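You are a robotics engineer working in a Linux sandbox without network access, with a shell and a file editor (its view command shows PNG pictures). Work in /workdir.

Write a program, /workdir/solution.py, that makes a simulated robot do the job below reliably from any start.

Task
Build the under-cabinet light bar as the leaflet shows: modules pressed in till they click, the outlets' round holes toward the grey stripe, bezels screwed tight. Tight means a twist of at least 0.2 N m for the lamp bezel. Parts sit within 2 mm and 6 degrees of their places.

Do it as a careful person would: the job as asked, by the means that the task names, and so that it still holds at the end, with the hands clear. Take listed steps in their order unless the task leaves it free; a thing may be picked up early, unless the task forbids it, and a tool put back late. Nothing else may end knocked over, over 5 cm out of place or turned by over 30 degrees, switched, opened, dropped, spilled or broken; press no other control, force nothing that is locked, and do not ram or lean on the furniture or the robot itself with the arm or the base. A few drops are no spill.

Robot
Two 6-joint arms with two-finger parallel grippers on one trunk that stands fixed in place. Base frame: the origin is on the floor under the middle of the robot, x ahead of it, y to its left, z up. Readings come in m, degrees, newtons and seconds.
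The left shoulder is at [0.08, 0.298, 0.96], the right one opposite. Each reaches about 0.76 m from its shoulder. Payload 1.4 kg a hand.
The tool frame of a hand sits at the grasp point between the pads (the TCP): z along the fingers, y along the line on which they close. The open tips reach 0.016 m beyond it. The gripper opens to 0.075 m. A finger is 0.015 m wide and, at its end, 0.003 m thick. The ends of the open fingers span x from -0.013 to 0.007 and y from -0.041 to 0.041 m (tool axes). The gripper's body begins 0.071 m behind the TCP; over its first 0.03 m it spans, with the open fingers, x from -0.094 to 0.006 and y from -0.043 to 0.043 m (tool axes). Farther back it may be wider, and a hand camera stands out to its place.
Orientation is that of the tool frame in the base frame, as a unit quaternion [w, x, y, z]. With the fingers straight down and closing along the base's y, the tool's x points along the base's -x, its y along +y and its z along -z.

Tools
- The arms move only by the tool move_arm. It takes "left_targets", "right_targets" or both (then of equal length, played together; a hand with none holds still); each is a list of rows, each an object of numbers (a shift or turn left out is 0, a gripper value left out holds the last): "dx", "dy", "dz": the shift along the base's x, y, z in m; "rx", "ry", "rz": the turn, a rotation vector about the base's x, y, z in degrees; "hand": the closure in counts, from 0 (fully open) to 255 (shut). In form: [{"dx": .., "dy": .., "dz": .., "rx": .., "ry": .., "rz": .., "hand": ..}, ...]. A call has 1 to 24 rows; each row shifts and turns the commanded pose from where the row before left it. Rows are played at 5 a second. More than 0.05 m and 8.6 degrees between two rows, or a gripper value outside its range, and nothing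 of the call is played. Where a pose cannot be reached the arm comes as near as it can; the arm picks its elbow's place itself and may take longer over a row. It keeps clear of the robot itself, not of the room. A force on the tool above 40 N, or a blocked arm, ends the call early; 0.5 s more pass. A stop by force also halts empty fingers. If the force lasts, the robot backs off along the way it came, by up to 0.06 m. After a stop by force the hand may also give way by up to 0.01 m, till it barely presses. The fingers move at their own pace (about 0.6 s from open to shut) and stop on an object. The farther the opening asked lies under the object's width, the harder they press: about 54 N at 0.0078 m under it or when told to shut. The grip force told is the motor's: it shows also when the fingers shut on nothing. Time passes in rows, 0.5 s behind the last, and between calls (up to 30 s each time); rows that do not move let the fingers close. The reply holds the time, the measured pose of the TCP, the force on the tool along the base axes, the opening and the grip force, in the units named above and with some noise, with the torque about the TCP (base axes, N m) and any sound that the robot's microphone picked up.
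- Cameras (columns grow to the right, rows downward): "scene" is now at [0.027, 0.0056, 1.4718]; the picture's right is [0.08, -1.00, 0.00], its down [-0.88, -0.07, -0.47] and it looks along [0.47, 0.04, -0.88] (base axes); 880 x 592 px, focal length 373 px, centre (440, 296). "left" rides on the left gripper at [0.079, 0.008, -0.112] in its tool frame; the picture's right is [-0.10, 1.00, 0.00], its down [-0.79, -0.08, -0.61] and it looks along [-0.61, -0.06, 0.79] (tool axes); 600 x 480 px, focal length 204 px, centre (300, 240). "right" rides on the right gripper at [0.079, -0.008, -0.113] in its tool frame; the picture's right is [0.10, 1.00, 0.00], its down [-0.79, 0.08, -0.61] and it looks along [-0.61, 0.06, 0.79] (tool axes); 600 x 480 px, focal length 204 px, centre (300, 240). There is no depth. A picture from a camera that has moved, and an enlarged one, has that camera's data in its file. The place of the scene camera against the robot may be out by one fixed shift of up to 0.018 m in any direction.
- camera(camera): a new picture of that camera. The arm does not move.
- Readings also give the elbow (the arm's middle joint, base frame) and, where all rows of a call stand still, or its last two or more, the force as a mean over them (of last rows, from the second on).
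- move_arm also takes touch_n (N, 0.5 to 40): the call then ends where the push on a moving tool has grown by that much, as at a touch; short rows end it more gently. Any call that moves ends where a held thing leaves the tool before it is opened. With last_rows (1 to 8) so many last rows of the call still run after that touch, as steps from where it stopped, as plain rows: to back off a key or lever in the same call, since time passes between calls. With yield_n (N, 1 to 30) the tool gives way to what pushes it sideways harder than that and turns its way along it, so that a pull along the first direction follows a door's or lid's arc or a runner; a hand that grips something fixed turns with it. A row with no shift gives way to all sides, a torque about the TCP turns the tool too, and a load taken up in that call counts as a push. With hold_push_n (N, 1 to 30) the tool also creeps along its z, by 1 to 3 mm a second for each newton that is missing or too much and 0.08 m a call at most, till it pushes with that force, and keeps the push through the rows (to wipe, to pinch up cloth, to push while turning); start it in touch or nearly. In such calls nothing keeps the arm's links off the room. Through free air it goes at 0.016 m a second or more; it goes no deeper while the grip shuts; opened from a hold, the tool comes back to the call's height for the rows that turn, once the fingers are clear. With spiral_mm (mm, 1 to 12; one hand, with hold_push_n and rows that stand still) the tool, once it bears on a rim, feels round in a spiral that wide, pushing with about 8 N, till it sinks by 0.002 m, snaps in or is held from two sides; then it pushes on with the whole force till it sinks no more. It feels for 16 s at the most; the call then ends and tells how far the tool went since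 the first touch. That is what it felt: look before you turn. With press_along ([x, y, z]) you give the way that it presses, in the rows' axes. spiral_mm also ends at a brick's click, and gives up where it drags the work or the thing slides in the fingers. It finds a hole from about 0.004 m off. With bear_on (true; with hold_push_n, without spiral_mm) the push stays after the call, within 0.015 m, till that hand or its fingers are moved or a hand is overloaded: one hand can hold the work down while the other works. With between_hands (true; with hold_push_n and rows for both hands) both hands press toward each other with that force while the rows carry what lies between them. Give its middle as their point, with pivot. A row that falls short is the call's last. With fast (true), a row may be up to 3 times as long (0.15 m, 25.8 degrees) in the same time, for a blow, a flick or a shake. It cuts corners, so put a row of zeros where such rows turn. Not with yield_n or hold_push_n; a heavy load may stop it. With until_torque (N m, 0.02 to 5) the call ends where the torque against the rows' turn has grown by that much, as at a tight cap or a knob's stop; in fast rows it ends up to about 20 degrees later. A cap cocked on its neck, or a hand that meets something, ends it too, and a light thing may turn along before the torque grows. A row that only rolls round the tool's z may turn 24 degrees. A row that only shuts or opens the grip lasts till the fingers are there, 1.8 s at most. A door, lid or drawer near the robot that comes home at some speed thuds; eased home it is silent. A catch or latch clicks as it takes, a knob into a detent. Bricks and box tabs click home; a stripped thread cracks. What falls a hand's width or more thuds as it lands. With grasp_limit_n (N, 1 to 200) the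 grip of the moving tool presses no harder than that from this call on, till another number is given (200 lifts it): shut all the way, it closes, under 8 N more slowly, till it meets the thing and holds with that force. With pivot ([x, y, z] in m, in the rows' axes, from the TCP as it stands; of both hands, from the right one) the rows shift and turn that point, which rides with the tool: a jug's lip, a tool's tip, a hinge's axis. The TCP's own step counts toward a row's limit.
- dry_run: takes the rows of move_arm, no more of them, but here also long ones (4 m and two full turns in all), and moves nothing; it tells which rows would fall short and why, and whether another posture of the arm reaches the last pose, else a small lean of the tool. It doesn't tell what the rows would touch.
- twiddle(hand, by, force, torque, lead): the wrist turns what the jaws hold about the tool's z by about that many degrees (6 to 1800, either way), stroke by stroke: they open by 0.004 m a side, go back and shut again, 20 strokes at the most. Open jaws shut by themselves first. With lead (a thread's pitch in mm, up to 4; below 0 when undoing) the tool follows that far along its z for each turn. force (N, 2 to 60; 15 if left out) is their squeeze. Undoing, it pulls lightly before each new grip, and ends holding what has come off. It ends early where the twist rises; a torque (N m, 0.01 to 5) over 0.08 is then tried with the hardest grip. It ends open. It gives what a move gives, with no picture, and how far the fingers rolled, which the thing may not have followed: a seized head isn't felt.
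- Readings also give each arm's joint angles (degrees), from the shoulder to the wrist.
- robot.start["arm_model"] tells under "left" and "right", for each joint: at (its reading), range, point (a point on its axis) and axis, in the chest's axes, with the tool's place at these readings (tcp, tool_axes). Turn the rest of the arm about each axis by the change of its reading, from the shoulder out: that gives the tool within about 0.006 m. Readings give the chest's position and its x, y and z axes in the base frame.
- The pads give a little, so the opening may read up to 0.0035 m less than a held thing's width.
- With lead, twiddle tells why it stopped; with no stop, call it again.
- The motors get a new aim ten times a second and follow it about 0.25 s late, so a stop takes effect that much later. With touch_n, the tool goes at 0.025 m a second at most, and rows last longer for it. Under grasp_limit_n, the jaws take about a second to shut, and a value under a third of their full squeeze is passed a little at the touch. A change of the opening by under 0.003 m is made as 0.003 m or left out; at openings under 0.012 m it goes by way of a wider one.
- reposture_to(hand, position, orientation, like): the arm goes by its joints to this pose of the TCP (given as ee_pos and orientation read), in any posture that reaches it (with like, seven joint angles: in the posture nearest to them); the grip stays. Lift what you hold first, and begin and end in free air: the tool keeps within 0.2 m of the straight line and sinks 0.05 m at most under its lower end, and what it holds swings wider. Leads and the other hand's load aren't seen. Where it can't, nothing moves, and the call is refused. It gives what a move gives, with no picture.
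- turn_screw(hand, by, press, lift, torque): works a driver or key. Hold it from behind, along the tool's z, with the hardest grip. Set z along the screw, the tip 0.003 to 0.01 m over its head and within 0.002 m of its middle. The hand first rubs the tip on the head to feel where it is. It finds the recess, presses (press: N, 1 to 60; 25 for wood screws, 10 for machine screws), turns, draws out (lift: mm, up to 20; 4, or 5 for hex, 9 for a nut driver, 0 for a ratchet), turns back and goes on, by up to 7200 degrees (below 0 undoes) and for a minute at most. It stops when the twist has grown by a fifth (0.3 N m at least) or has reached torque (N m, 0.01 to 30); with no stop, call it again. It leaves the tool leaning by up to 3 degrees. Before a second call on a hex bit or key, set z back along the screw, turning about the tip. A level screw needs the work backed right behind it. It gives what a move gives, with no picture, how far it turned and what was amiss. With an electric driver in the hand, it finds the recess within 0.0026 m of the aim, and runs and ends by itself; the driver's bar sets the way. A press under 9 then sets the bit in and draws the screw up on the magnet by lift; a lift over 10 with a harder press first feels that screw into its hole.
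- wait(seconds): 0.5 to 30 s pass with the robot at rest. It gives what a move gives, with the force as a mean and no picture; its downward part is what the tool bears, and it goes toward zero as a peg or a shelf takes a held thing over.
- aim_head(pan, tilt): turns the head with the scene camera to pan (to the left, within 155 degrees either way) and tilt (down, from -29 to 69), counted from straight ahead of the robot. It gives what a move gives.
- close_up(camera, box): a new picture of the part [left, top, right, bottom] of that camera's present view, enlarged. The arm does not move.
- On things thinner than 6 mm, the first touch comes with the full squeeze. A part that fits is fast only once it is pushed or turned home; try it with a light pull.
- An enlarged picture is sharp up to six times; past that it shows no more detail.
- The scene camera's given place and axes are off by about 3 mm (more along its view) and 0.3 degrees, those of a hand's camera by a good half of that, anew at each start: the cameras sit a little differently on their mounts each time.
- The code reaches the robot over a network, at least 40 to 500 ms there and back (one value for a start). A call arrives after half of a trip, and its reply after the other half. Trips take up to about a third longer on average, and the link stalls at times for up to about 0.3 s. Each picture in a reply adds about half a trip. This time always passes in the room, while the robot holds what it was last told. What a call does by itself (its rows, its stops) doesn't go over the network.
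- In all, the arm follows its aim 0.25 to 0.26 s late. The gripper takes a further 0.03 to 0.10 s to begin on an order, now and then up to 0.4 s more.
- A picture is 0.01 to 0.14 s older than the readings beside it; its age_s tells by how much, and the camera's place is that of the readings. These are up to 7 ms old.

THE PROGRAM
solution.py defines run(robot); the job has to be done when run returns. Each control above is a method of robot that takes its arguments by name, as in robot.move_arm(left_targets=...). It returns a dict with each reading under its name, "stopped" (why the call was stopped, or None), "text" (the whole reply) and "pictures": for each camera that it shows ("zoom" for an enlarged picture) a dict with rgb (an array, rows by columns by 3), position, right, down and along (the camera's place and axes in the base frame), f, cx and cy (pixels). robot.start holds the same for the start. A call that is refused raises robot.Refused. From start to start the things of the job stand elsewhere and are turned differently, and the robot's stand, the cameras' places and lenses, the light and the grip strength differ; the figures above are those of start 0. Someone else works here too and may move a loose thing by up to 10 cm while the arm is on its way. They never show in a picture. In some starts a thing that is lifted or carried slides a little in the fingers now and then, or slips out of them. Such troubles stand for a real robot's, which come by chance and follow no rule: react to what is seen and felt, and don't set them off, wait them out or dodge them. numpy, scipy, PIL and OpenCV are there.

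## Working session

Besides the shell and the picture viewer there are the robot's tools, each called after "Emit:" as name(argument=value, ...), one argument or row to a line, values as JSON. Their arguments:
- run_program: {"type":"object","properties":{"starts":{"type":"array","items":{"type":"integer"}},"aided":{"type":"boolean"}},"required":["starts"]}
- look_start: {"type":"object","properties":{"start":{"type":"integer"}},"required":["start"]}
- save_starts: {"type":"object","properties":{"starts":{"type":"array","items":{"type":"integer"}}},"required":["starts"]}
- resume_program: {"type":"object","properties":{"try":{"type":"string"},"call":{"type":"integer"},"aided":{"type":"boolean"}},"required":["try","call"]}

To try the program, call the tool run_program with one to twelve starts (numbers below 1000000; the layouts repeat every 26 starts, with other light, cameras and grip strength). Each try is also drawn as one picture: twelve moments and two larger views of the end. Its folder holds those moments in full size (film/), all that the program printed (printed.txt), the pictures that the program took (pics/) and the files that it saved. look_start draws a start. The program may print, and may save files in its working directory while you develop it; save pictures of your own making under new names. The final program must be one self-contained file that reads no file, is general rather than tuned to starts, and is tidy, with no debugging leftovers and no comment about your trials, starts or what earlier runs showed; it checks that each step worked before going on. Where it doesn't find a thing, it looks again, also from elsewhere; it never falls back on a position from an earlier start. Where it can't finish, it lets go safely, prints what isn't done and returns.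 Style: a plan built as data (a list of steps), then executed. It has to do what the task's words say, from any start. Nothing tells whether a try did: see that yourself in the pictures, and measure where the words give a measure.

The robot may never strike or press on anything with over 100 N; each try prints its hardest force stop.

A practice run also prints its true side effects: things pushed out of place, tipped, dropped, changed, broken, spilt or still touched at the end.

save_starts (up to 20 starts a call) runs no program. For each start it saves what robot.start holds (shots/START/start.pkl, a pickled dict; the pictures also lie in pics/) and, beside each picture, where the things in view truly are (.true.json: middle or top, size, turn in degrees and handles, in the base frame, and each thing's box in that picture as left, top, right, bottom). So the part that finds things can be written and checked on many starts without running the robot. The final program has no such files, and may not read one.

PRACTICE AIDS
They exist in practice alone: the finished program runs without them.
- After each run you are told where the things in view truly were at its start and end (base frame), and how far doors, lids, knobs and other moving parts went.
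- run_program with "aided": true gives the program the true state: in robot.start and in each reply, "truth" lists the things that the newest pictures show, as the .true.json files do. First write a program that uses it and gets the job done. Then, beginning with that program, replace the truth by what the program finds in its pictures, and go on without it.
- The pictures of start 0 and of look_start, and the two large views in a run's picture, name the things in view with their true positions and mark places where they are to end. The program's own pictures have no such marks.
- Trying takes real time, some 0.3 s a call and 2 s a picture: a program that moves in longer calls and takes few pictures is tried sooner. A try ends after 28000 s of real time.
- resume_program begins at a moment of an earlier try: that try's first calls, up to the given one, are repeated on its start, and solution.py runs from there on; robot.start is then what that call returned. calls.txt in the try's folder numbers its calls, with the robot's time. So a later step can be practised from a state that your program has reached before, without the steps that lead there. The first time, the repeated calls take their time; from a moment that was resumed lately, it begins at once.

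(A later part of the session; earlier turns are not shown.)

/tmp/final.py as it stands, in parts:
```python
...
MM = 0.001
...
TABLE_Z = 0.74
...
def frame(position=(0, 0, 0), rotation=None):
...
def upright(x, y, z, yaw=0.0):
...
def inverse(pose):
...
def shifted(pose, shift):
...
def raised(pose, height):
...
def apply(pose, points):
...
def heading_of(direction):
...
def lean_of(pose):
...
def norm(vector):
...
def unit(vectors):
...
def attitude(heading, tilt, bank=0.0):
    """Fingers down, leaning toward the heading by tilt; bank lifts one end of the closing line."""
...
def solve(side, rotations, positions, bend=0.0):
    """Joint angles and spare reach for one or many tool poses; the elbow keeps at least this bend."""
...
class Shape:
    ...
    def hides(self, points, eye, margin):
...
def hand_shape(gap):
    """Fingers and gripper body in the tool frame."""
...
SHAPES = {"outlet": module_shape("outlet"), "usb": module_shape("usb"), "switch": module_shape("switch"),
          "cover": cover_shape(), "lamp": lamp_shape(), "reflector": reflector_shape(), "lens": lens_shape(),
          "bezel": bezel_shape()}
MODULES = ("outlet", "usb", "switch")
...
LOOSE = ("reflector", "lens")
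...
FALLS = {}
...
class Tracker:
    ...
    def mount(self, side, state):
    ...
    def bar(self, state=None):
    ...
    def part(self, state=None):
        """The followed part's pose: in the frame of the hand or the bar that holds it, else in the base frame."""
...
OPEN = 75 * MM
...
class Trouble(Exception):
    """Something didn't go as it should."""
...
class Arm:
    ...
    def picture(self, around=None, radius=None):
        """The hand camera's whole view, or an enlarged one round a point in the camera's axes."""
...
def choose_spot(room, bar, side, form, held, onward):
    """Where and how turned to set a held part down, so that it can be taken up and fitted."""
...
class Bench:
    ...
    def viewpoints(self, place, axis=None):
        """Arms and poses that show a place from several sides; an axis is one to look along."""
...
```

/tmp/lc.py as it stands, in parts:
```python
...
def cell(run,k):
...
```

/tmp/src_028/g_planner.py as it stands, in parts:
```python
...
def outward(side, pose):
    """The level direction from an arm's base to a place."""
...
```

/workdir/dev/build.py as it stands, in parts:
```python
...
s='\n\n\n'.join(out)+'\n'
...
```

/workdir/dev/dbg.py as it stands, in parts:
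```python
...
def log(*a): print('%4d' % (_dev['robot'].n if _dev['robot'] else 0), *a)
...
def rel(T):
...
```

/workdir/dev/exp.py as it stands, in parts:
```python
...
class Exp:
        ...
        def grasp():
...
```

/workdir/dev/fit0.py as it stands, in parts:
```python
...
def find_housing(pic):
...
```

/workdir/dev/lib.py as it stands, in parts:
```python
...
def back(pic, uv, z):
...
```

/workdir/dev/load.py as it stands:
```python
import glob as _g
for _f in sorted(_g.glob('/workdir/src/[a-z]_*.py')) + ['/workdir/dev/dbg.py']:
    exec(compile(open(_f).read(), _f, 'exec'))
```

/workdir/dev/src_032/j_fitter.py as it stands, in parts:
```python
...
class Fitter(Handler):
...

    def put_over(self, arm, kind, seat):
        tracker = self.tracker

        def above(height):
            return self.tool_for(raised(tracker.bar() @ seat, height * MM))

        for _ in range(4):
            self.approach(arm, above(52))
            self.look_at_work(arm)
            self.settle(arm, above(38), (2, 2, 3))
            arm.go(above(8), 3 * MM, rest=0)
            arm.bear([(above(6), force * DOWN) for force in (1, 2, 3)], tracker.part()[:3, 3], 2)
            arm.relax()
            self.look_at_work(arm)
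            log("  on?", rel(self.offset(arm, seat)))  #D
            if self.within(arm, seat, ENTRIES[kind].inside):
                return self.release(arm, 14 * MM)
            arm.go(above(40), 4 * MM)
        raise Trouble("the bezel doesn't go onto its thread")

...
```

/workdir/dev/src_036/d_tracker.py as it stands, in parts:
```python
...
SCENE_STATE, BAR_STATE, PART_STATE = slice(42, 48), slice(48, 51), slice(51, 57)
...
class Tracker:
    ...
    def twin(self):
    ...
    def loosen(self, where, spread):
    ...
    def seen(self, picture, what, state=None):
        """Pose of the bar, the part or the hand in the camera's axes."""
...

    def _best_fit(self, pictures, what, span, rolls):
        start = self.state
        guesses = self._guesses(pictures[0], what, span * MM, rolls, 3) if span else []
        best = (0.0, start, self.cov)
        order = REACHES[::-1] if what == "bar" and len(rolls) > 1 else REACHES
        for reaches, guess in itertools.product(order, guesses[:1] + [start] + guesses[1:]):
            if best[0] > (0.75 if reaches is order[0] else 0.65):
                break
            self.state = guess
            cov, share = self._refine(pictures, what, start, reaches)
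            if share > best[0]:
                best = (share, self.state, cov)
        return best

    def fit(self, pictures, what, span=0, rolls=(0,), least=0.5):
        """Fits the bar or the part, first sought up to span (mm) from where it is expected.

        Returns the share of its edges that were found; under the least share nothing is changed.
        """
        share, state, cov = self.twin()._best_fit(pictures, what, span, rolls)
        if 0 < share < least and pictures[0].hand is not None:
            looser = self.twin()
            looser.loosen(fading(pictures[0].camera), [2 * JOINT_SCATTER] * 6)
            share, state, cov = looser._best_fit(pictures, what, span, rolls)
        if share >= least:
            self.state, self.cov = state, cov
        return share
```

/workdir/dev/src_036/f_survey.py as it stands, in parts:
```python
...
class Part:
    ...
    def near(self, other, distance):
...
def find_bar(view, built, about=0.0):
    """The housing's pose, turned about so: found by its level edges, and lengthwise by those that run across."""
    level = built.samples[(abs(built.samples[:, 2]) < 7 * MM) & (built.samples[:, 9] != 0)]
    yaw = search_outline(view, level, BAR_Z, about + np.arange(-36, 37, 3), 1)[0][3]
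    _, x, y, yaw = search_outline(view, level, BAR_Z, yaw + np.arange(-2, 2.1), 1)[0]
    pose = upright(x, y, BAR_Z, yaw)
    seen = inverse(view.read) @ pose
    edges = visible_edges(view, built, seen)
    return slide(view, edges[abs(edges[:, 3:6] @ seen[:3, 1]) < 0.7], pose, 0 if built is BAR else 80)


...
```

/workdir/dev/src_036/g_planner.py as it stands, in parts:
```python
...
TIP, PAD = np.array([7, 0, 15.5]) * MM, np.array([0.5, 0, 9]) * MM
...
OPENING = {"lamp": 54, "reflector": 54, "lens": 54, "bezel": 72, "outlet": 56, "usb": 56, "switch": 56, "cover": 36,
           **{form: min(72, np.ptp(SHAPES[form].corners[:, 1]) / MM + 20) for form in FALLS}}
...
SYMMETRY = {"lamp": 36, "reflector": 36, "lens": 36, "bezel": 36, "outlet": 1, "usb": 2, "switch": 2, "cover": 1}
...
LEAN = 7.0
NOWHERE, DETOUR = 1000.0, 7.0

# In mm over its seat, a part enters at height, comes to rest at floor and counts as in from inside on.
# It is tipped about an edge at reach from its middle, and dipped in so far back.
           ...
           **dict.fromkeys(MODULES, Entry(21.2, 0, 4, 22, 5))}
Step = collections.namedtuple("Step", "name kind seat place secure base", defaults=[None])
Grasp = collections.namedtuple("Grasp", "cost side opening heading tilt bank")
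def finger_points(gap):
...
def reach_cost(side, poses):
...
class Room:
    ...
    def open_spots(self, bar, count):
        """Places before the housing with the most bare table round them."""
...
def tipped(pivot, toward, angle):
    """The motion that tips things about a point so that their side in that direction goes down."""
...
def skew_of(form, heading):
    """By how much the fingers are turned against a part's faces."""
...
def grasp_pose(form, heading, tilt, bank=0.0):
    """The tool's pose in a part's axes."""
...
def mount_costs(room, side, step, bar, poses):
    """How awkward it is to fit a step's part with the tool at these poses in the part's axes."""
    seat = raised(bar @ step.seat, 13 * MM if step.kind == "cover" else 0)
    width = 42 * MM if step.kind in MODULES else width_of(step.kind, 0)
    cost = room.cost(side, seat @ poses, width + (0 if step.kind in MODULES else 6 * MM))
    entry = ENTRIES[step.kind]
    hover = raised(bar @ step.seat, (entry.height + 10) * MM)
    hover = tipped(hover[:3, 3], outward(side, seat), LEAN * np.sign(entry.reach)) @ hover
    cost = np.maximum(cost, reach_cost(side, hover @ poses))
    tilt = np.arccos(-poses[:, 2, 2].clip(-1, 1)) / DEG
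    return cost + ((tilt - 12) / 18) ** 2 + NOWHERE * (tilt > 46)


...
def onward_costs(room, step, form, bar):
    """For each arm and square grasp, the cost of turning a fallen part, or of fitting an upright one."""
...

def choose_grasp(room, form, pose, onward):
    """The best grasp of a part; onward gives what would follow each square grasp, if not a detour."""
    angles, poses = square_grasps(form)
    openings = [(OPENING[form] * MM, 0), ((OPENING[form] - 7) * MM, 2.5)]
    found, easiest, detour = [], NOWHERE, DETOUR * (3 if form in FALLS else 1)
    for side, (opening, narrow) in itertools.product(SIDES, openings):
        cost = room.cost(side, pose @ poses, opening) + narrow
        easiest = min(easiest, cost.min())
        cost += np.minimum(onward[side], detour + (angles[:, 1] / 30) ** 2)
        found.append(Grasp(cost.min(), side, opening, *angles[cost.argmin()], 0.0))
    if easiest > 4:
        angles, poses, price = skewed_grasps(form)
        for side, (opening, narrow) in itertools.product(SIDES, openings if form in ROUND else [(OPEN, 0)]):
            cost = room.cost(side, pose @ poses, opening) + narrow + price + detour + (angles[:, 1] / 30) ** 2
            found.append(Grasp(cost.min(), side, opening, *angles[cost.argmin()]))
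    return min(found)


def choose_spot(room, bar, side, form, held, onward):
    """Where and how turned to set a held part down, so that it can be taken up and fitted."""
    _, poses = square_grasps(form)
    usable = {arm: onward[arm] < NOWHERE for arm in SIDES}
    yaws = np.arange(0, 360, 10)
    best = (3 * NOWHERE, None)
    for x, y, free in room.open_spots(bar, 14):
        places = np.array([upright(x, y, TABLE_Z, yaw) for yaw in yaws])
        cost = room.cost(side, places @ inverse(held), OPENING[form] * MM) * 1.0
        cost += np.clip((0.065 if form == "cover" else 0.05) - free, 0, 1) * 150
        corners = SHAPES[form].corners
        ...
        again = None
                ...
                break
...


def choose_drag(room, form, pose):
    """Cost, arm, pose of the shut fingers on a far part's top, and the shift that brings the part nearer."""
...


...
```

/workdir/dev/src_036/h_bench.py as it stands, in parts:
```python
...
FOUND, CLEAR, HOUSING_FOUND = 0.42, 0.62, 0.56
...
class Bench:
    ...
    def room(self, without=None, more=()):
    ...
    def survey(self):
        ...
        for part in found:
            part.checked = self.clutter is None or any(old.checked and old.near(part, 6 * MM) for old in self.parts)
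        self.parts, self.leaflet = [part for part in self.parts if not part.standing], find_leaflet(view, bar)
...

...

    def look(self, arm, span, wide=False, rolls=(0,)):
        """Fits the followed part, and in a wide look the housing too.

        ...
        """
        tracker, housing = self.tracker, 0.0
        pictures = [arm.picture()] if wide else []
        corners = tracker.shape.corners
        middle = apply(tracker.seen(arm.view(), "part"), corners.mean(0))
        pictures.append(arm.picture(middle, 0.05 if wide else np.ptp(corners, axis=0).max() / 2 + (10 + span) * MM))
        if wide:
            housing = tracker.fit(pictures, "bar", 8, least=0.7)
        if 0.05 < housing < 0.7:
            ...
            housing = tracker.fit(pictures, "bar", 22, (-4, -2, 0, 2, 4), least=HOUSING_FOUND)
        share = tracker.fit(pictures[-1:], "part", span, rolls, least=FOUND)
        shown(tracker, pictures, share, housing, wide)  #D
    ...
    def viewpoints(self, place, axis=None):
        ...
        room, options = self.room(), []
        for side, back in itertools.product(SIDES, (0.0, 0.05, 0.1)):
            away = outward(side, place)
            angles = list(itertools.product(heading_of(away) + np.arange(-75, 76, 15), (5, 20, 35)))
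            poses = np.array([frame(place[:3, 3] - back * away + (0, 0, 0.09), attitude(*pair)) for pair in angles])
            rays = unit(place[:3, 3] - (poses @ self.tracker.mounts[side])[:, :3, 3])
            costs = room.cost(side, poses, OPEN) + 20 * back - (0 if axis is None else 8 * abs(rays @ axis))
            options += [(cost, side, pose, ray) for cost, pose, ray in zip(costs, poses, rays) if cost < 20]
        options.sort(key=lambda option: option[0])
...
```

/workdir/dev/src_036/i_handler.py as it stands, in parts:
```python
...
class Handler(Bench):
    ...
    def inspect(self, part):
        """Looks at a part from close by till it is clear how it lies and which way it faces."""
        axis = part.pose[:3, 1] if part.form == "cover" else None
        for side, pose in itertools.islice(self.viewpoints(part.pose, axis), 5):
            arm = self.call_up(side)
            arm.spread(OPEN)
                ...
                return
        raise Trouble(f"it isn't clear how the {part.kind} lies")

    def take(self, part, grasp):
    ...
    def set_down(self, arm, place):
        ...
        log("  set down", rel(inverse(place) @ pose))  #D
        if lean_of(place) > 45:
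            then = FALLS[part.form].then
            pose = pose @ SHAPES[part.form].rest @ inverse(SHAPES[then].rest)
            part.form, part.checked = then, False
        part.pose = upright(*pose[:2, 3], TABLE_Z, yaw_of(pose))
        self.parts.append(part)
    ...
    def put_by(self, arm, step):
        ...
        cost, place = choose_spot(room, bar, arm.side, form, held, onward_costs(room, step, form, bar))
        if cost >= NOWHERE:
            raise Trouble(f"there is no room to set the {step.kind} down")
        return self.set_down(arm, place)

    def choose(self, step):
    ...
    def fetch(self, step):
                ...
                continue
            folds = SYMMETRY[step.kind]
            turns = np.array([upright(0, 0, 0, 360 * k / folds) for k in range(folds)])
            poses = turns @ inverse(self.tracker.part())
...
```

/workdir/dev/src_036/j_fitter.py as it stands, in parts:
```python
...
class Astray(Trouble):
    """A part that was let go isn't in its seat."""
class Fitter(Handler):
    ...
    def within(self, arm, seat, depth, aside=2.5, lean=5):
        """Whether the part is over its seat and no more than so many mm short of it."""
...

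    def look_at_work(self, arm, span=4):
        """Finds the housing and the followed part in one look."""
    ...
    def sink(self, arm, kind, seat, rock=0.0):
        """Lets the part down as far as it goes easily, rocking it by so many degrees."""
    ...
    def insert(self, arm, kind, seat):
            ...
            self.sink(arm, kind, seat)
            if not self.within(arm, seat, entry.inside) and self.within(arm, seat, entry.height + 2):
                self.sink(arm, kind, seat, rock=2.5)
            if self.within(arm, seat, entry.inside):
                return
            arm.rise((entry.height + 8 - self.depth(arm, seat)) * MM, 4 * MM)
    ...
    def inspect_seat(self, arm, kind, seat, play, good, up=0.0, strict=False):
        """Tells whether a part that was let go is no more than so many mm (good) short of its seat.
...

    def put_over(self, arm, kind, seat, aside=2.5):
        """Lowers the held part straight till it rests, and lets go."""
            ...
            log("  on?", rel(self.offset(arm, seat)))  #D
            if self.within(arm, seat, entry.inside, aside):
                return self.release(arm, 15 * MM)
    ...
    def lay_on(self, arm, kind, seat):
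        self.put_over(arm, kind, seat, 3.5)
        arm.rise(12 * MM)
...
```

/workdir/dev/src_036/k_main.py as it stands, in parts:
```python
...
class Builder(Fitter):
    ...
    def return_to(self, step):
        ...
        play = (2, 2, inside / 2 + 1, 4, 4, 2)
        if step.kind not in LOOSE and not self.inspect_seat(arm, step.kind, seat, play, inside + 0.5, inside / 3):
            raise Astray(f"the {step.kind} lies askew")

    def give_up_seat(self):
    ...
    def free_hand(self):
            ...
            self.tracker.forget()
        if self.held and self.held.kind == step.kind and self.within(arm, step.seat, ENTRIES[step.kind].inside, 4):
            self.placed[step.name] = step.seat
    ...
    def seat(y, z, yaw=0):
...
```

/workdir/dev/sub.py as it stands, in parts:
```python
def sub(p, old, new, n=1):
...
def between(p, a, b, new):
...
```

```bash
cd /workdir; cat dev/t_plan.py; cat /tmp/lc.py; cat dev/stats.py; cat dev/brief.sh; head -c 1500 runs/036_start37/calls.txt
```

```text
exec(open('/workdir/dev/load.py').read())
import sys
PLAN = make_plan()
rooms = pickle.load(open('/workdir/dev/rooms.pkl', 'rb')); rng = np.random.default_rng(int(sys.argv[1]))
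for s, (bar, P, cl, leaf) in enumerate(rooms):
    t = time.time(); cl = cl.astype(np.float32); parts = [Part(k, p) for k, p in P]; built = BAR; msg = []
    if int(sys.argv[1]):
        for p in parts: p.pose = p.pose @ upright(0, 0, 0, rng.uniform(0, 360))
    for step in PLAN:
        def room(but): return Room(cl, [(built, bar), (LEAFLET, leaf)] + [(SHAPES[o.kind], o.pose) for o in parts if o is not but])
        for hop in range(4):
            opts = []
            for p in parts:
                if p.kind == step.kind:
                    r = room(p); on = onward_costs(r, step, p.form, bar); g = choose_grasp(r, p.kind, p.pose, on); opts.append((g.cost - 6 * p.pose[1, 3], id(p), p, g, r, on))
            _, _, p, g, r, on = min(opts)
            if g.cost >= NOWHERE: msg.append('%s:FAIL r%.0f' % (p.kind, 1000 * min(norm(p.pose[:2, 3] - ARM_BASE[a][:2]) for a in SIDES))); break
            sk = skew_of(p.kind, g.heading); gp = grasp_pose(p.kind, g.heading - sk, g.tilt)
            mc = mount_costs(r, g.side, step, bar, np.array([upright(0, 0, 0, a) @ gp for a in np.arange(SYMMETRY[p.kind]) * 360 / SYMMETRY[p.kind]])).min()
            tag = '%s%s%d' % (p.kind[:3], g.side[0].upper(), g.tilt) + ('[s%d b%d]' % (sk, g.bank) if sk or g.bank else '') + ('(%.0f)' % g.cost if g.cost > 11 else '')
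            if mc < DETOUR + (g.tilt / 30) ** 2 + 0.01 and not (sk or g.bank): msg.append(tag + ('m%.0f' % mc if mc > 4 else '')); break
            c, place = choose_spot(r, bar, g.side, p.kind, inverse(gp), on); msg.append(tag + '>' + ('%.0f' % c if c > 6 else ''))
            if place is None: break
            p.pose = place
        parts.remove(p); built = built.joined(SHAPES[step.kind], step.seat)
    print(s, '%.0fs' % (time.time() - t), *msg)
import sys; sys.path.insert(0,'/workdir/dev')
exec(open('/workdir/dev/replay.py').read())
class Dummy:
    Refused=KeyError
    start=None
def cell(run,k):
    return restore(Dummy(),'/workdir/runs/%s/ck_%s.pkl'%(run,k))
"""python dev/stats.py RUN : per step: takes, insert tries, presses, final offset"""
import glob,re,sys,numpy as np
np.set_printoptions(suppress=True,precision=1,linewidth=200)
P=[];B=[]
for f in sorted(glob.glob('/workdir/runs/%s_*/out.txt'%sys.argv[1])):
    print('##',f.split('/')[-2]); cur=None; out=[]
    def flush():
        if cur: out.append('%s:%s'%(cur[0],''.join(cur[1])))
    for l in open(f):
        w=l.split()
        if '===== ' in l: flush(); n=l.split('===== ')[1].split(); cur=[(n[0][0]+n[-1][:3]),[]]
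        if cur is None or len(w)<2: continue
        if w[1]=='shut': cur[1].append('T')
        if w[1] in('in?','on?'): cur[1].append('i')
        if w[1]=='tips': cur[1].append('p')
        if w[1]=='squared': cur[1].append('q')
        if w[1]=='press' and w[-1]=='True': cur[1].append('c'+w[2])
        if w[1]=='turned': last=w[2]; 
        if 'torque grew' in l: cur[1].append('!')
        if w[1]=='turned' and cur[1] and cur[1][-1]=='!': cur[1].append(w[2])
        if w[1]=='sits':
            v=np.array(re.findall(r'\[([^\]]*)\]',l)[0].split(),float); cur[1].append('s' if abs(v[:3]).max()<1.15 and abs(v[3:]).max()<2 else 's(%.1f %.1f %.1f %.0f)'%(*v[:3],abs(v[3:]).max()))
        if w[1]=='look':
            P.append((float(w[2]),f.split('/')[-2],w[0],cur[0]))
            if 'bar' in w: B.append((float(w[w.index('bar')+1]),f.split('/')[-2],w[0],cur[0]))
        if 'heard' in l and 'snap' not in l: cur[1].append('<'+l.split('heard:')[1].strip()[:30]+'>')
    flush(); print(' '.join(out))
for n,L in(('part',P),('bar',B)):
    L.sort(); print(n,len(L),np.percentile([x[0] for x in L],[5,25,50]).round(2).tolist(),*['%.2f %s:%s %s;'%(a,b[9:],c,d) for a,b,c,d in L[:10]])
# sh dev/brief.sh RUN : the main events of each start
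for d in /workdir/runs/$1_start*; do echo "#### $(basename $d)"; grep -v "^ *[0-9]* *\(look\|settle\|bear\|sunk\|sighted\|shut\|mount\|choose\|set down\|in?\|sits\|press\|turned\|stroke\|tips\|on?\|head:\|=====\|calibrated\|beneath\)\|heard: snap\|torque grew\|CKPT\|^    \|^  File" $d/out.txt | cut -c1-${2:-150}; grep CKPT $d/out.txt | awk '{printf "%s:%s@%s ", $3, substr($4,3), $1}'; echo; done
1 1.7 s wait
2 4.9 s move_arm
3 6.3 s aim_head
4 6.5 s camera
5 13.0 s move_arm
6 13.3 s camera
7 14.0 s camera
8 16.6 s move_arm
9 16.9 s camera
10 17.6 s camera
11 21.4 s move_arm
12 21.7 s camera
13 22.2 s camera
14 27.3 s move_arm
15 27.5 s camera
16 28.1 s camera
17 31.3 s move_arm
18 31.6 s camera
19 32.1 s camera
20 34.7 s move_arm
21 35.0 s camera
22 35.5 s camera
23 40.0 s move_arm
24 40.3 s camera
25 40.8 s close_up
26 41.2 s close_up
27 41.7 s close_up
28 42.1 s close_up
29 42.5 s close_up
30 43.0 s close_up
31 52.6 s move_arm
32 56.8 s move_arm
33 58.4 s move_arm
34 58.7 s camera
35 59.2 s close_up
36 62.0 s move_arm
37 64.2 s move_arm
38 64.5 s close_up
39 66.5 s move_arm
40 68.3 s move_arm
41 68.6 s close_up
42 70.8 s move_arm
43 74.3 s move_arm
44 76.3 s move_arm
45 76.6 s camera
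46 77.0 s close_up
47 79.7 s move_arm
48 81.1 s move_arm
49 82.7 s move_arm
50 83.9 s move_arm
51 85.1 s move_arm
52 86.7 s move_arm
53 88.1 s move_arm
54 89.3 s move_arm
55 89.5 s camera
56 90.0 s close_up
57 91.7 s move_arm
58 93.5 s move_arm
59 95.0 s move_arm
60 97.0 s move_arm
61 97.3 s camera
62 97.7 s close_up
63 100.4 s move_arm
64 102.0 s move_arm
65 103.3 s move_arm
66 104.9 s move_arm
67 106.1 s move_arm
68 107.3 s move_arm
69 108.9 s move_arm
70 110.4 s move_arm
71 111.5 s move_arm
72 111.8 s camera
73 112.3 s close_up
74 114.0 s move_arm
75 115.8 s move_arm
76 117.4 s move_arm
77 119.4 s move_arm
78 119.7 s camera
79 120.1 s close_up
80 122.6 s move_arm
81 124.2 s move_arm
```

```bash
cd /workdir; cat > /tmp/ed1.py <<'E'
exec(open('/workdir/dev/sub.py').read())
# 1, 6: entries
between('g_planner.py', "# In mm over its seat", "Step = collections", '''# In mm over its seat, a part enters at height, comes to rest at floor and counts as in from inside on,
# if it seems to be no farther aside than this. It is tipped about an edge at reach from its middle,
# and dipped in so far back.
Entry = collections.namedtuple("Entry", "height floor inside aside reach back")
ENTRIES = {"cover": Entry(24, 12, 17, 4, -20, 7.5), "lamp": Entry(5.8, 0, 5, 2.5, 19, 3.5),
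           "reflector": Entry(4.1, 0, 2.4, 2.5, -9, 2.5), "lens": Entry(5, 0, 5.5, 3.5, 0, 0),
           "bezel": Entry(36, 6, 8.5, 2.5, 0, 0), **dict.fromkeys(MODULES, Entry(21.2, 0, 4.5, 6, 22, 5))}
''')
sub('j_fitter.py', '''    def look_at_work(self''', '''    def entered(self, arm, kind, seat, slack=0.0):
        """Whether the held part is well in its seat."""
        entry = ENTRIES[kind]
        return self.clicks > 0 or self.within(arm, seat, entry.inside, entry.aside + slack, 2 * entry.aside)

    def look_at_work(self''')
sub('j_fitter.py', '''            if not self.within(arm, seat, entry.inside) and self.within(arm, seat, entry.height + 2):
                self.sink(arm, kind, seat, rock=2.5)
            if self.within(arm, seat, entry.inside):
''', '''            if not self.entered(arm, kind, seat) and self.within(arm, seat, entry.height + 2):
                self.sink(arm, kind, seat, rock=2.5)
            if self.entered(arm, kind, seat):
''')
sub('j_fitter.py', "def put_over(self, arm, kind, seat, aside=2.5):", "def put_over(self, arm, kind, seat):")
sub('j_fitter.py', "if self.within(arm, seat, entry.inside, aside):", "if self.entered(arm, kind, seat):")
sub('j_fitter.py', "self.put_over(arm, kind, seat, 3.5)", "self.put_over(arm, kind, seat)")
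sub('k_main.py', "self.within(arm, step.seat, ENTRIES[step.kind].inside, 4):", "self.entered(arm, step.kind, step.seat, 1.5):")
sub('k_main.py', '''        if step.kind not in LOOSE and not self.inspect_seat(arm, step.kind, seat, play, inside + 0.5, inside / 3):
            raise Astray(f"the {step.kind} lies askew")
''', '''        if step.kind in LOOSE or self.clicks:
            return
        if not self.inspect_seat(arm, step.kind, seat, play, inside + 0.5, inside / 3):
            raise Astray(f"the {step.kind} lies askew")
''')
sub('f_survey.py', "np.arange(-36, 37, 3)", "np.arange(-60, 61, 3)")
# 2: housing
sub('d_tracker.py', "def _best_fit(self, pictures, what, span, rolls):", "def _best_fit(self, pictures, what, span, rolls, enough):")
sub('d_tracker.py', "if best[0] > (0.75 if reaches is order[0] else 0.65):", "if best[0] > enough + 0.1 * (reaches is order[0]):")
sub('d_tracker.py', "rolls=(0,), least=0.5):", "rolls=(0,), least=0.5, enough=0.65):")
sub('d_tracker.py', "_best_fit(pictures, what, span, rolls)\n", "_best_fit(pictures, what, span, rolls, enough)\n", 2)
sub('d_tracker.py', '''        Returns the share of its edges that were found; under the least share nothing is changed.
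''', '''        Returns the share of its edges that were found. Under the least share nothing is changed;
        with enough, other guesses aren't tried.
''')
sub('h_bench.py', '''    def look(self, arm, span''', '''    def find_housing(self, pictures, spot):
        """Fits the housing near its known place; a fit that is far off at a spot in view must be clearly better."""
        tracker, far = self.tracker, self.tracker.twin()
        share = tracker.fit(pictures, "bar", 8, least=HOUSING_FOUND)
        if 0.05 < share < 0.78:
            far.loosen(BAR_STATE, (4, 4, 1))
            other = far.fit(pictures, "bar", 22, (-4, -2, 0, 2, 4), HOUSING_FOUND, max(0.65, share + 0.06))
            jump = norm(apply(far.seen(pictures[0], "bar") @ inverse(tracker.seen(pictures[0], "bar")), spot) - spot)
            log("  far %.2f %.2f jump %.1f" % (share, other, jump * 1000))  #D
            if other > share + np.interp(jump / MM, (0, 10), (0.01, 0.06)):
                tracker.state, tracker.cov, share = far.state, far.cov, other
        return share

    def look(self, arm, span''')
sub('h_bench.py', '''        tracker, housing = self.tracker, 0.0
        pictures = [arm.picture()] if wide else []
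        corners = tracker.shape.corners
''', '''        tracker, corners = self.tracker, self.tracker.shape.corners
        pictures = [arm.picture()] if wide else []
''')
between('h_bench.py', '''        if wide:
            housing = tracker.fit''', '''        share = tracker.fit(pictures[-1:]''', '''        housing = self.find_housing(pictures, middle) if wide else 0.0
''')
# 4: viewpoints
sub('h_bench.py', "(0.0, 0.05, 0.1))", "(0.0, 0.05, 0.1, 0.15, 0.2))")
sub('h_bench.py', "(5, 20, 35)))", "(5, 20, 35, 50)))")
sub('h_bench.py', "old.checked and old.near(part, 6 * MM)", "old.checked and old.near(part, 12 * MM)")
E
python /tmp/ed1.py; grep -n "viewpoints" src/*.py; cat dev/replay.py; cat dev/load.py
```

```text
src/h_bench.py:192:    def viewpoints(self, place, axis=None):
src/i_handler.py:74:        for side, pose in itertools.islice(self.viewpoints(part.pose, axis), 5):
src/j_fitter.py:197:        others = (pose for side, pose in self.viewpoints(tracker.bar() @ seat) if side == arm.side)
src/k_main.py:76:        side, pose = next(self.viewpoints(self.tracker.bar() @ seat))
import sys,json,os; sys.path.insert(0,'/workdir/dev')
from t_moves import load
exec(open('/workdir/dev/load.py').read())
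class R: pass
def pic_name(d,call):
    names=sorted({f[:-5] for f in os.listdir(d+'/pics') if f.endswith('.json') and not f.startswith('000_') and 'true' not in f},key=lambda n:int(n.split('_')[0]))
    calls=[int(l.split()[0]) for l in open(d+'/calls.txt') if l.split()[-1] in ('camera','close_up')]
    calls=calls[len(calls)-len(names):]
    return names[calls.index(call)]
def pic(d,call,side,tr,lag=None,gap=None):
    name=pic_name(d,call)
    data=json.load(open(f'{d}/pics/{name}.json')); data['rgb']=cv2.imread(f'{d}/pics/{name}.png')[:,:,::-1].copy()
    p=Picture(side,data)
    if side!='scene': p.hand=(joints(side,p.read@inverse(tr.mounts[side])),lag,gap)
    return p
import glob as _g
for _f in sorted(_g.glob('/workdir/src/[a-z]_*.py')) + ['/workdir/dev/dbg.py']:
    exec(compile(open(_f).read(), _f, 'exec'))
```

```bash
cd /workdir; cat > /tmp/ed2.py <<'E'
exec(open('/workdir/dev/sub.py').read())
sub('h_bench.py', '''            rays = unit(place[:3, 3] - (poses @ self.tracker.mounts[side])[:, :3, 3])
            costs = room.cost(side, poses, OPEN) + 20 * back - (0 if axis is None else 8 * abs(rays @ axis))
''', '''            rays, seen = unit(place[:3, 3] - (poses @ mount)[:, :3, 3]), (np.linalg.inv(poses) @ place)[:, :3, 3]
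            costs = room.cost(side, poses, OPEN) + 20 * back - (0 if axis is None else 8 * abs(rays @ axis))
            costs += 6 * hand_shape(OPEN).hides(seen, mount[:3, 3], 6 * MM)
''')
sub('h_bench.py', "            away = outward(side, place)\n            angles", "            away, mount = outward(side, place), self.tracker.mounts[side]\n            angles")
sub('i_handler.py', '''        """Looks at a part from close by till it is clear how it lies and which way it faces."""''',
 '''        """Looks at a part from close by till it is clear how it lies and which way it faces.

        If that stays in doubt, the likeliest way is taken; taking it up and fitting it then put that to the test.
        """''')
sub('i_handler.py', '''        raise Trouble(f"it isn't clear how the {part.kind} lies")
''', '''        log("  GUESSED", part.form)  #D
        part.checked, part.belief = True, 0.6
''')
# 3: setting down
sub('g_planner.py', '''    yaws = np.arange(0, 360, 10)
    best =''', '''    yaws, tool = np.arange(0, 360, 10), inverse(held)
    tool = raised(tool, max(0, 1.5 * MM - apply(tool, finger_points(OPENING[form] * MM))[:, 2].min()))
    best =''')
sub('g_planner.py', "room.cost(side, places @ inverse(held), OPENING[form] * MM) * 1.0", "room.cost(side, places @ tool, OPENING[form] * MM)")
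sub('g_planner.py', '''def choose_drag(''', '''def any_spot(room, bar, side, form, held):
    """A pose in which the held part or the fingers touch the table, however the part may then lie."""
    x, y, _ = (room.open_spots(bar, 1) or [(0.35, bar[1, 3], 0)])[0]
    tool = frame(rotation=attitude(heading_of(outward(side, upright(x, y, 0))), 15))
    lowest = apply(tool, np.vstack([apply(held, SHAPES[form].corners), TIP]))[:, 2].min()
    return shifted(tool @ held, (x, y, TABLE_Z - lowest))


def choose_drag(''')
sub('i_handler.py', '''        if lean_of(place) > 45:
            then = FALLS[part.form].then
            pose = pose @ SHAPES[part.form].rest @ inverse(SHAPES[then].rest)
            part.form, part.checked = then, False
''', '''        part.checked &= lean_of(place) < 5
        if lean_of(place) > 45 and part.form in FALLS:
            then = FALLS[part.form].then
            part.form, pose = then, pose @ SHAPES[part.form].rest @ inverse(SHAPES[then].rest)
''')
sub('i_handler.py', '''        if cost >= NOWHERE:
            raise Trouble(f"there is no room to set the {step.kind} down")
        return self.set_down(arm, place)
''', '''        if cost >= NOWHERE: log("  ANY SPOT")  #D
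        return self.set_down(arm, place if cost < NOWHERE else any_spot(room, bar, arm.side, form, held))
''')
# 5: stretch
sub('g_planner.py', '''    hover = raised(bar @ step.seat, (entry.height + 10) * MM)
    hover = tipped(hover[:3, 3], outward(side, seat), LEAN * np.sign(entry.reach)) @ hover
    cost = np.maximum(cost, reach_cost(side, hover @ poses))
''', '''    rim, hover = (raised(bar @ step.seat, (entry.height + up) * MM) for up in (0, 10))
    hover = tipped(hover[:3, 3], outward(side, seat), LEAN * np.sign(entry.reach)) @ hover
    cost = np.max([cost, reach_cost(side, rim @ poses), reach_cost(side, hover @ poses)], 0)
    spare = np.min([solve(side, way[:, :3, :3], way[:, :3, 3])[1] for way in (rim @ poses, hover @ poses)], 0)
    cost += np.interp(spare / MM, (12, 20, 32, 45), (3, 1.5, 0.5, 0))
''')
sub('g_planner.py', '''def choose_grasp(room''', '''def detour_cost(form, onward):
    """From what cost on it is better to set a part down and take it anew than to go on with it."""
    return 3 * DETOUR if form in FALLS else np.clip(min(map(np.min, onward.values())) + 4, DETOUR, 3 * DETOUR)


def choose_grasp(room''')
sub('g_planner.py', "DETOUR * (3 if form in FALLS else 1)", "detour_cost(form, onward)")
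between('i_handler.py', "            folds = SYMMETRY[step.kind]\n", "            deep = ", '''            room, bar, folds = self.room(), self.tracker.bar(), SYMMETRY[step.kind]
            turns = np.array([upright(0, 0, 0, 360 * k / folds) for k in range(folds)])
            costs = mount_costs(room, arm.side, step, bar, turns @ inverse(self.tracker.part()))
            allowed = detour_cost(step.kind, onward_costs(room, step, step.kind, bar))
            allowed += (grasp.tilt / 30) ** 2 + 1 + 3 * part.set_downs
            log("  mount cost %.1f of %.1f" % (costs.min(), allowed), "held", rel(inverse(grasp_pose(step.kind, grasp.heading - skew_of(step.kind, grasp.heading), grasp.tilt)) @ inverse(self.tracker.part())))  #D
''')
E
python /tmp/ed2.py; sed -i 's|if mc < DETOUR + (g.tilt / 30) \*\* 2 + 0.01|if mc < detour_cost(p.kind, on) + (g.tilt / 30) ** 2 + 0.01|' dev/t_plan.py; time python dev/t_plan.py 0
```

```text
0 3s covL0> covL9 covR33[s22 b14]> covR15 outR0> outL18 outR15> outL18 usbL30 swiR45m5 lamL15 lamL27 lamR27 refL12 refL30 refR21 lenL12 lenL15 lenR21 bezL12 bezL27 bezL42
1 2s covL27 covR0> covR12 outL18 outR36> outL24 usbR39 swiL45m4 lamL15 lamL27 lamR24 refL12 refL27 refR18 lenL15 lenL24 lenR18 bezL21 bezL21 bezL39
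2 2s covL18[s-22 b-7]> covL12 covR9 outL24 outR33> outL27 usbR51> usbR33 swiR27 lamL18 lamL30 lamR42 refL12 refL24 refR36 lenL12 lenR30 lenR39 bezL12 bezL33 bezR42
3 3s covL6 covR45 outL27> outL18 outR0> outL18 usbR57[s-7 b-9](17)> usbL30 swiR39m4 lamL15 lamL21 lamL39 refL12 refL15 refR21 lenL12 lenL18 lenR21 bezL12 bezL30 bezR24
4 2s covL12 covR9 outR36> outL27 outR33> outR42m5 usbR33 swiR21 lamL21 lamR30 lamR18 refL15 refR24 refR12 lenL15 lenR24 lenR12 bezL21 bezR24 bezR39
5 3s covL24 covR6 outR42 outR30> outR36 usbR15 swiR18 lamL24 lamR24 lamR15 refL18 refR18 refL30> refR12 lenL33 lenR30 lens:FAIL r711 bezR42 bezR30 bezL54> bezR12
6 2s covL6 covR54(13)> covR12 outL33 outR42> outL36 usbR42 swiR33 lamL15 lamL27 lamR24 refL12 refL18 refR15 lenL12 lenL21 lenR18 bezL12 bezL24 bezL39
7 4s covL42[s-22 b-7]> covL21 covR0> covR18 outL36 outR42>7 outL42m5 usbR45> usbR36 swiR33 lamL30 lamR39 lamR27 refL24 refR33 refR21 lenL24 lenR33 lenR21 bezL27 bezL42 bezR60[s0 b-15](21)> bezR24
8 2s covL18 covR33[s30 b21](13)> covR21 outL33 outL33 usbR42 swiR33 lamL27 lamL39 lamR30 refL21 refL33 refR24 lenL21 lenR39 lenR27 bezL24 bezL60(12)> bezL36 bezR48(13)> bezR27
9 2s covL18 covR24 outR45> outL30 outR45> outL33 usbR45m5 swiR42 lamL24 lamL36 lamL0> lamR33 refL18 refL27 refR27 lenL21 lenR45 lenR30 bezL36 bezL45 bezL45m6
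10 3s covL18 covR0> covR18 outL3> outL36 outR45[s22 b3](13)> outL42 usbR42> usbR36 swiR33 lamL30 lamR42 lamR27 refL24 refR33 refR21 lenL24 lenR33 lenR36 bezL45 bezL60(12)> bezR33 bezR51(16)> bezR24
11 1s covL12 covR51(12)> covR12 outL27 outL45m5 usbR42 swiR21 lamL21 lamR30 lamR18 refL15 refR24 refR12 lenL15 lenR27 lenR21 bezL15 bezR24 bezR12
real	0m28.864s
user	0m27.098s
sys	0m1.443s
```

```bash
cd /workdir; cat > /tmp/t.py <<'E'
exec(open('/tmp/lc.py').read())
import time
c=cell('036_start36','t3')
for p in c.parts:
    t=time.time(); v=list(itertools.islice(c.viewpoints(p.pose),5)); print(p.form, rel(p.pose)[:2], len(v), '%.2f'%(time.time()-t), [(s[0], rel(q)[:2].round().tolist()) for s,q in v])
for st in c.plan[:9]:
    v=list(itertools.islice(c.viewpoints(c.tracker.bar()@st.seat),4)); pl=c.tracker.bar()@st.seat
    print(st.name, [(s[0], int(norm((q-pl)[:2,3])*1000), int(180-lean_of(q))) for s,q in v])
room=c.room(); held=inverse(grasp_pose('reflector',30,20)); held=shifted(held,(0,0,-0.006))
print(choose_spot(room,c.tracker.bar(),'left','reflector',held,onward_costs(room,c.plan[9],'reflector',c.tracker.bar()))[0])
print(rel(any_spot(room,c.tracker.bar(),'left','reflector',held)))
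E
python /tmp/t.py; python dev/build.py --dev; cp -r src dev/src_037
```

```text
lamp [344.7  51.9] 5 0.05 [('l', [345.0, 52.0]), ('r', [345.0, 52.0]), ('l', [345.0, 52.0]), ('r', [345.0, 52.0]), ('r', [345.0, 52.0])]
lamp [455.  207.3] 5 0.05 [('l', [455.0, 207.0]), ('r', [455.0, 207.0]), ('l', [455.0, 207.0]), ('l', [455.0, 207.0]), ('l', [455.0, 207.0])]
lamp [436.3 356.7] 5 0.04 [('l', [436.0, 357.0]), ('l', [436.0, 357.0]), ('l', [436.0, 357.0]), ('l', [436.0, 357.0]), ('l', [436.0, 357.0])]
reflector [ 473.5 -254.3] 5 0.04 [('r', [474.0, -254.0]), ('r', [474.0, -254.0]), ('r', [474.0, -254.0]), ('r', [474.0, -254.0]), ('r', [474.0, -254.0])]
reflector [466.5 -90.9] 5 0.04 [('r', [466.0, -91.0]), ('l', [466.0, -91.0]), ('r', [466.0, -91.0]), ('r', [466.0, -91.0]), ('l', [466.0, -91.0])]
reflector [458.   10.6] 5 0.04 [('r', [458.0, 11.0]), ('l', [458.0, 11.0]), ('r', [458.0, 11.0]), ('r', [458.0, 11.0]), ('l', [458.0, 11.0])]
lens [ 385.8 -162.3] 5 0.04 [('l', [386.0, -162.0]), ('r', [386.0, -162.0]), ('r', [386.0, -162.0]), ('r', [386.0, -162.0]), ('l', [386.0, -162.0])]
lens [ 466.5 -176.8] 5 0.05 [('l', [466.0, -177.0]), ('r', [466.0, -177.0]), ('r', [466.0, -177.0]), ('r', [466.0, -177.0]), ('r', [466.0, -177.0])]
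lens [ 686.3 -255.7] 4 0.04 [('r', [686.0, -256.0]), ('r', [636.0, -259.0]), ('r', [636.0, -259.0]), ('l', [537.0, -123.0])]
bezel [377.1 -37.1] 5 0.04 [('l', [377.0, -37.0]), ('r', [377.0, -37.0]), ('r', [377.0, -37.0]), ('r', [377.0, -37.0]), ('l', [377.0, -37.0])]
bezel [425.8 106.1] 5 0.05 [('r', [426.0, 106.0]), ('l', [426.0, 106.0]), ('l', [426.0, 106.0]), ('l', [426.0, 106.0]), ('r', [426.0, 106.0])]
bezel [786.3 172.8] 3 0.04 [('l', [688.0, 190.0]), ('r', [619.0, 64.0]), ('l', [639.0, 199.0])]
left end cover [('l', 0, 35), ('l', 0, 50), ('l', 0, 50), ('r', 99, 50)]
right end cover [('r', 0, 19), ('r', 0, 50), ('r', 0, 50), ('r', 0, 50)]
first outlet [('r', 0, 50), ('l', 0, 50), ('l', 0, 50), ('r', 49, 50)]
second outlet [('l', 0, 50), ('r', 0, 50), ('l', 0, 50), ('r', 0, 50)]
USB module [('r', 0, 35), ('r', 0, 50), ('r', 0, 50), ('l', 49, 50)]
switch [('r', 0, 50), ('r', 0, 50), ('r', 0, 50), ('l', 49, 50)]
left lamp [('l', 0, 35), ('l', 0, 50), ('l', 0, 50), ('r', 49, 50)]
middle lamp [('l', 0, 50), ('r', 0, 35), ('r', 0, 50), ('l', 49, 50)]
right lamp [('r', 0, 50), ('r', 0, 50), ('r', 0, 50), ('l', 99, 50)]
1.0015186505863838
[291.6 -97.4 742.    1.4   5.4 -89.7]
2754 lines
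```

```bash
cd /workdir; cat > /tmp/ed3.py <<'E'
exec(open('/workdir/dev/sub.py').read())
sub('h_bench.py', "costs += 6 * hand_shape(OPEN).hides(seen, mount[:3, 3], 6 * MM)", "costs += 6 * hand_shape(OPEN).hides(seen, mount[:3, 3], 6 * MM) + 3 * (np.array(angles)[:, 1] > 40)")
E
python /tmp/ed3.py; python /tmp/t.py | tail -12; python dev/build.py --dev; rm -r dev/src_037; cp -r src dev/src_037
```

```text
bezel [786.3 172.8] 3 0.03 [('l', [639.0, 199.0]), ('r', [619.0, 64.0]), ('l', [639.0, 199.0])]
left end cover [('l', 0, 35), ('l', 0, 35), ('l', 0, 35), ('r', 149, 35)]
right end cover [('r', 0, 19), ('r', 0, 35), ('r', 0, 35), ('r', 99, 35)]
first outlet [('l', 0, 35), ('r', 49, 35), ('l', 49, 35), ('r', 99, 35)]
second outlet [('l', 0, 35), ('r', 49, 35), ('l', 49, 35), ('r', 99, 35)]
USB module [('r', 0, 35), ('r', 0, 35), ('r', 0, 35), ('l', 99, 35)]
switch [('r', 0, 35), ('r', 0, 35), ('r', 0, 35), ('l', 149, 35)]
left lamp [('l', 0, 35), ('l', 0, 35), ('l', 0, 35), ('r', 99, 35)]
middle lamp [('r', 0, 35), ('l', 49, 35), ('r', 49, 35), ('l', 99, 35)]
right lamp [('r', 0, 35), ('r', 0, 35), ('r', 0, 35), ('l', 149, 35)]
1.0015186505863838
[291.6 -97.4 742.    1.4   5.4 -89.7]
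2754 lines
```

Emit:
run_program(
  starts=[28,29,33,26],
)

```text
start 28: the program ran to its end; ended at 2379 s after 1585 calls; force stops 0; side effects: none; picture: runs/037_start28/film.png
truly, at the start (base frame, m): reflector middle [0.409, 0.112, 0.746], turned 146.0 degrees; frosted lens middle [0.334, 0.12, 0.746], turned 175.0 degrees; reflector middle [0.348, 0.378, 0.746], turned -12.0 degrees; frosted lens middle [0.689, -0.333, 0.746], turned -129.0 degrees; reflector middle [0.635, -0.1, 0.746], turned -156.0 degrees; frosted lens middle [0.526, -0.29, 0.746], turned 104.0 degrees; end cover middle [0.352, -0.299, 0.755], turned 178.0 degrees; end cover middle [0.609, 0.316, 0.755], turned -180.0 degrees; lamp module middle [0.296, 0.295, 0.75], turned -118.0 degrees; lamp bezel middle [0.64, 0.16, 0.759], turned 173.0 degrees; lamp module middle [0.439, 0.259, 0.75], turned -12.0 degrees; lamp bezel middle [0.302, 0.031, 0.759], turned 91.0 degrees; lamp module middle [0.479, 0.332, 0.75], turned 25.0 degrees; lamp bezel middle [0.629, 0.017, 0.759], turned -9.0 degrees; outlet module middle [0.411, -0.03, 0.756], turned -103.0 degrees; outlet module middle [0.635, -0.192, 0.756], turned 151.0 degrees
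truly, at the end (base frame, m): frosted lens middle [0.525, 0.195, 0.802], turned -165.0 degrees; frosted lens middle [0.527, -0.149, 0.802], turned -89.0 degrees; frosted lens middle [0.526, 0.023, 0.802], turned 144.0 degrees; end cover middle [0.527, -0.2, 0.758], turned -90.0 degrees; end cover middle [0.524, 0.247, 0.758], turned 90.0 degrees; lamp bezel middle [0.527, -0.149, 0.793], turned 172.0 degrees; lamp bezel middle [0.525, 0.195, 0.793], turned 133.0 degrees; lamp bezel middle [0.526, 0.023, 0.793], turned -39.0 degrees; outlet module middle [0.525, 0.133, 0.768], turned -89.0 degrees; outlet module middle [0.525, 0.085, 0.768], turned -90.0 degrees; charger module middle [0.526, -0.039, 0.768], turned 90.0 degrees; switch module middle [0.526, -0.087, 0.768], turned 90.0 degrees; yellow border tile middle [0.437, 0.517, 0.745], turned -1.0 degrees; blue border tile middle [0.437, 0.573, 0.745], turned 2.0 degrees; blue border tile middle [0.437, 0.461, 0.745], turned -2.0 degrees; yellow border tile middle [0.438, 0.405, 0.745], turned 0.0 degrees

start 29: the program ran to its end; ended at 2107 s after 1352 calls; force stops 0; side effects: none; picture: runs/037_start29/film.png
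truly, at the start (base frame, m): reflector middle [0.326, 0.199, 0.746], turned -28.0 degrees; frosted lens middle [0.515, -0.163, 0.746], turned -66.0 degrees; reflector middle [0.281, -0.154, 0.746], turned 102.0 degrees; frosted lens middle [0.418, -0.102, 0.746], turned -95.0 degrees; reflector middle [0.288, -0.066, 0.746], turned 165.0 degrees; frosted lens middle [0.384, -0.006, 0.746], turned -54.0 degrees; end cover middle [0.674, -0.1, 0.755], turned -44.0 degrees; end cover middle [0.427, 0.155, 0.755], turned -34.0 degrees; lamp module middle [0.357, 0.448, 0.75], turned 51.0 degrees; lamp bezel middle [0.637, 0.429, 0.759], turned 12.0 degrees; lamp module middle [0.548, 0.448, 0.75], turned -91.0 degrees; lamp bezel middle [0.394, 0.348, 0.759], turned 88.0 degrees; lamp module middle [0.406, 0.263, 0.75], turned -116.0 degrees; lamp bezel middle [0.335, 0.091, 0.759], turned -28.0 degrees; outlet module middle [0.458, -0.239, 0.756], turned -113.0 degrees; outlet module middle [0.623, 0.207, 0.756], turned 171.0 degrees
truly, at the end (base frame, m): frosted lens middle [0.524, -0.051, 0.802], turned -56.0 degrees; reflector middle [0.524, -0.051, 0.795], turned 71.0 degrees; frosted lens middle [0.525, 0.121, 0.802], turned -66.0 degrees; frosted lens middle [0.527, 0.292, 0.802], turned -15.0 degrees; end cover middle [0.523, -0.103, 0.758], turned -90.0 degrees; end cover middle [0.527, 0.344, 0.758], turned 90.0 degrees; lamp bezel middle [0.525, 0.121, 0.793], turned -19.0 degrees; lamp bezel middle [0.526, 0.293, 0.793], turned 81.0 degrees; lamp module middle [0.523, -0.051, 0.784], turned -146.0 degrees; lamp bezel middle [0.523, -0.051, 0.793], turned -56.0 degrees; outlet module middle [0.525, 0.183, 0.768], turned -90.0 degrees; outlet module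 middle [0.525, 0.231, 0.768], turned -90.0 degrees; charger module middle [0.524, 0.059, 0.768], turned -91.0 degrees; switch module middle [0.524, 0.011, 0.768], turned -91.0 degrees; blue border tile middle [0.437, 0.561, 0.745], turned -2.0 degrees; yellow border tile middle [0.438, 0.505, 0.745], turned 0.0 degrees

start 33: the program ran to its end; ended at 1964 s after 1216 calls; force stops 0; side effects: none; picture: runs/037_start33/film.png
truly, at the start (base frame, m): reflector middle [0.476, 0.081, 0.746], turned 25.0 degrees; frosted lens middle [0.349, -0.135, 0.746], turned 8.0 degrees; reflector middle [0.425, -0.113, 0.746], turned 3.0 degrees; frosted lens middle [0.497, -0.157, 0.746], turned 99.0 degrees; reflector middle [0.428, 0.189, 0.746], turned 104.0 degrees; frosted lens middle [0.362, -0.262, 0.746], turned 127.0 degrees; end cover middle [0.452, -0.385, 0.755], turned 106.0 degrees; end cover middle [0.704, 0.297, 0.755], turned -39.0 degrees; lamp module middle [0.324, 0.057, 0.75], turned -15.0 degrees; lamp bezel middle [0.329, 0.22, 0.759], turned 154.0 degrees; lamp module middle [0.365, -0.021, 0.75], turned -160.0 degrees; lamp bezel middle [0.701, 0.186, 0.759], turned -90.0 degrees; lamp module middle [0.542, 0.246, 0.75], turned 14.0 degrees; lamp bezel middle [0.686, -0.021, 0.759], turned 90.0 degrees; outlet module middle [0.464, -0.043, 0.756], turned -128.0 degrees; outlet module middle [0.694, -0.31, 0.756], turned -16.0 degrees
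truly, at the end (base frame, m): frosted lens middle [0.576, 0.142, 0.802], turned 59.0 degrees; frosted lens middle [0.574, -0.029, 0.802], turned 108.0 degrees; frosted lens middle [0.572, -0.201, 0.802], turned 137.0 degrees; end cover middle [0.571, -0.253, 0.758], turned -91.0 degrees; end cover middle [0.576, 0.194, 0.758], turned 89.0 degrees; lamp bezel middle [0.576, 0.143, 0.793], turned 159.0 degrees; lamp bezel middle [0.571, -0.201, 0.793], turned -160.0 degrees; lamp bezel middle [0.573, -0.029, 0.793], turned 120.0 degrees; outlet module middle [0.575, 0.081, 0.768], turned -91.0 degrees; outlet module middle [0.574, 0.033, 0.768], turned -91.0 degrees; charger module middle [0.573, -0.091, 0.768], turned 90.0 degrees; switch module middle [0.572, -0.139, 0.768], turned 90.0 degrees; blue border tile middle [0.487, 0.523, 0.745], turned 2.0 degrees; yellow border tile middle [0.487, 0.467, 0.745], turned -1.0 degrees; blue border tile middle [0.487, 0.411, 0.745], turned -2.0 degrees; yellow border tile middle [0.488, 0.355, 0.745], turned 0.0 degrees

start 26: the program ran to its end; ended at 2263 s after 1158 calls; force stops 0; side effects: none; picture: runs/037_start26/film.png
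truly, at the start (base frame, m): reflector middle [0.64, 0.439, 0.746], turned 83.0 degrees; frosted lens middle [0.233, -0.004, 0.746], turned -53.0 degrees; reflector middle [0.545, 0.397, 0.746], turned 177.0 degrees; frosted lens middle [0.401, 0.008, 0.746], turned 61.0 degrees; reflector middle [0.423, -0.074, 0.746], turned 30.0 degrees; frosted lens middle [0.473, -0.243, 0.746], turned -138.0 degrees; end cover middle [0.666, -0.216, 0.755], turned 18.0 degrees; end cover middle [0.319, 0.384, 0.755], turned -103.0 degrees; lamp module middle [0.428, 0.439, 0.75], turned 69.0 degrees; lamp bezel middle [0.645, 0.313, 0.759], turned -62.0 degrees; lamp module middle [0.445, 0.112, 0.75], turned 93.0 degrees; lamp bezel middle [0.359, 0.244, 0.759], turned 144.0 degrees; lamp module middle [0.641, 0.231, 0.75], turned 41.0 degrees; lamp bezel middle [0.645, 0.058, 0.759], turned -21.0 degrees; outlet module middle [0.569, -0.187, 0.756], turned -15.0 degrees; outlet module middle [0.433, -0.147, 0.756], turned -127.0 degrees
truly, at the end (base frame, m): frosted lens middle [0.523, 0.122, 0.802], turned 18.0 degrees; frosted lens middle [0.522, 0.293, 0.802], turned 100.0 degrees; frosted lens middle [0.524, -0.05, 0.802], turned -117.0 degrees; end cover middle [0.524, -0.102, 0.758], turned -90.0 degrees; end cover middle [0.521, 0.345, 0.758], turned 90.0 degrees; lamp bezel middle [0.522, 0.122, 0.793], turned -60.0 degrees; lamp bezel middle [0.521, 0.294, 0.793], turned 152.0 degrees; lamp bezel middle [0.523, -0.05, 0.793], turned -62.0 degrees; outlet module middle [0.522, 0.184, 0.768], turned -90.0 degrees; outlet module middle [0.521, 0.232, 0.768], turned -90.0 degrees; charger module middle [0.523, 0.06, 0.768], turned 90.0 degrees; switch module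 middle [0.523, 0.012, 0.768], turned -88.0 degrees; blue border tile middle [0.437, 0.561, 0.745], turned -2.0 degrees; yellow border tile middle [0.438, 0.505, 0.745], turned 0.0 degrees; yellow border tile middle [0.437, 0.617, 0.745], turned -1.0 degrees; blue border tile middle [0.437, 0.673, 0.745], turned 2.0 degrees
```

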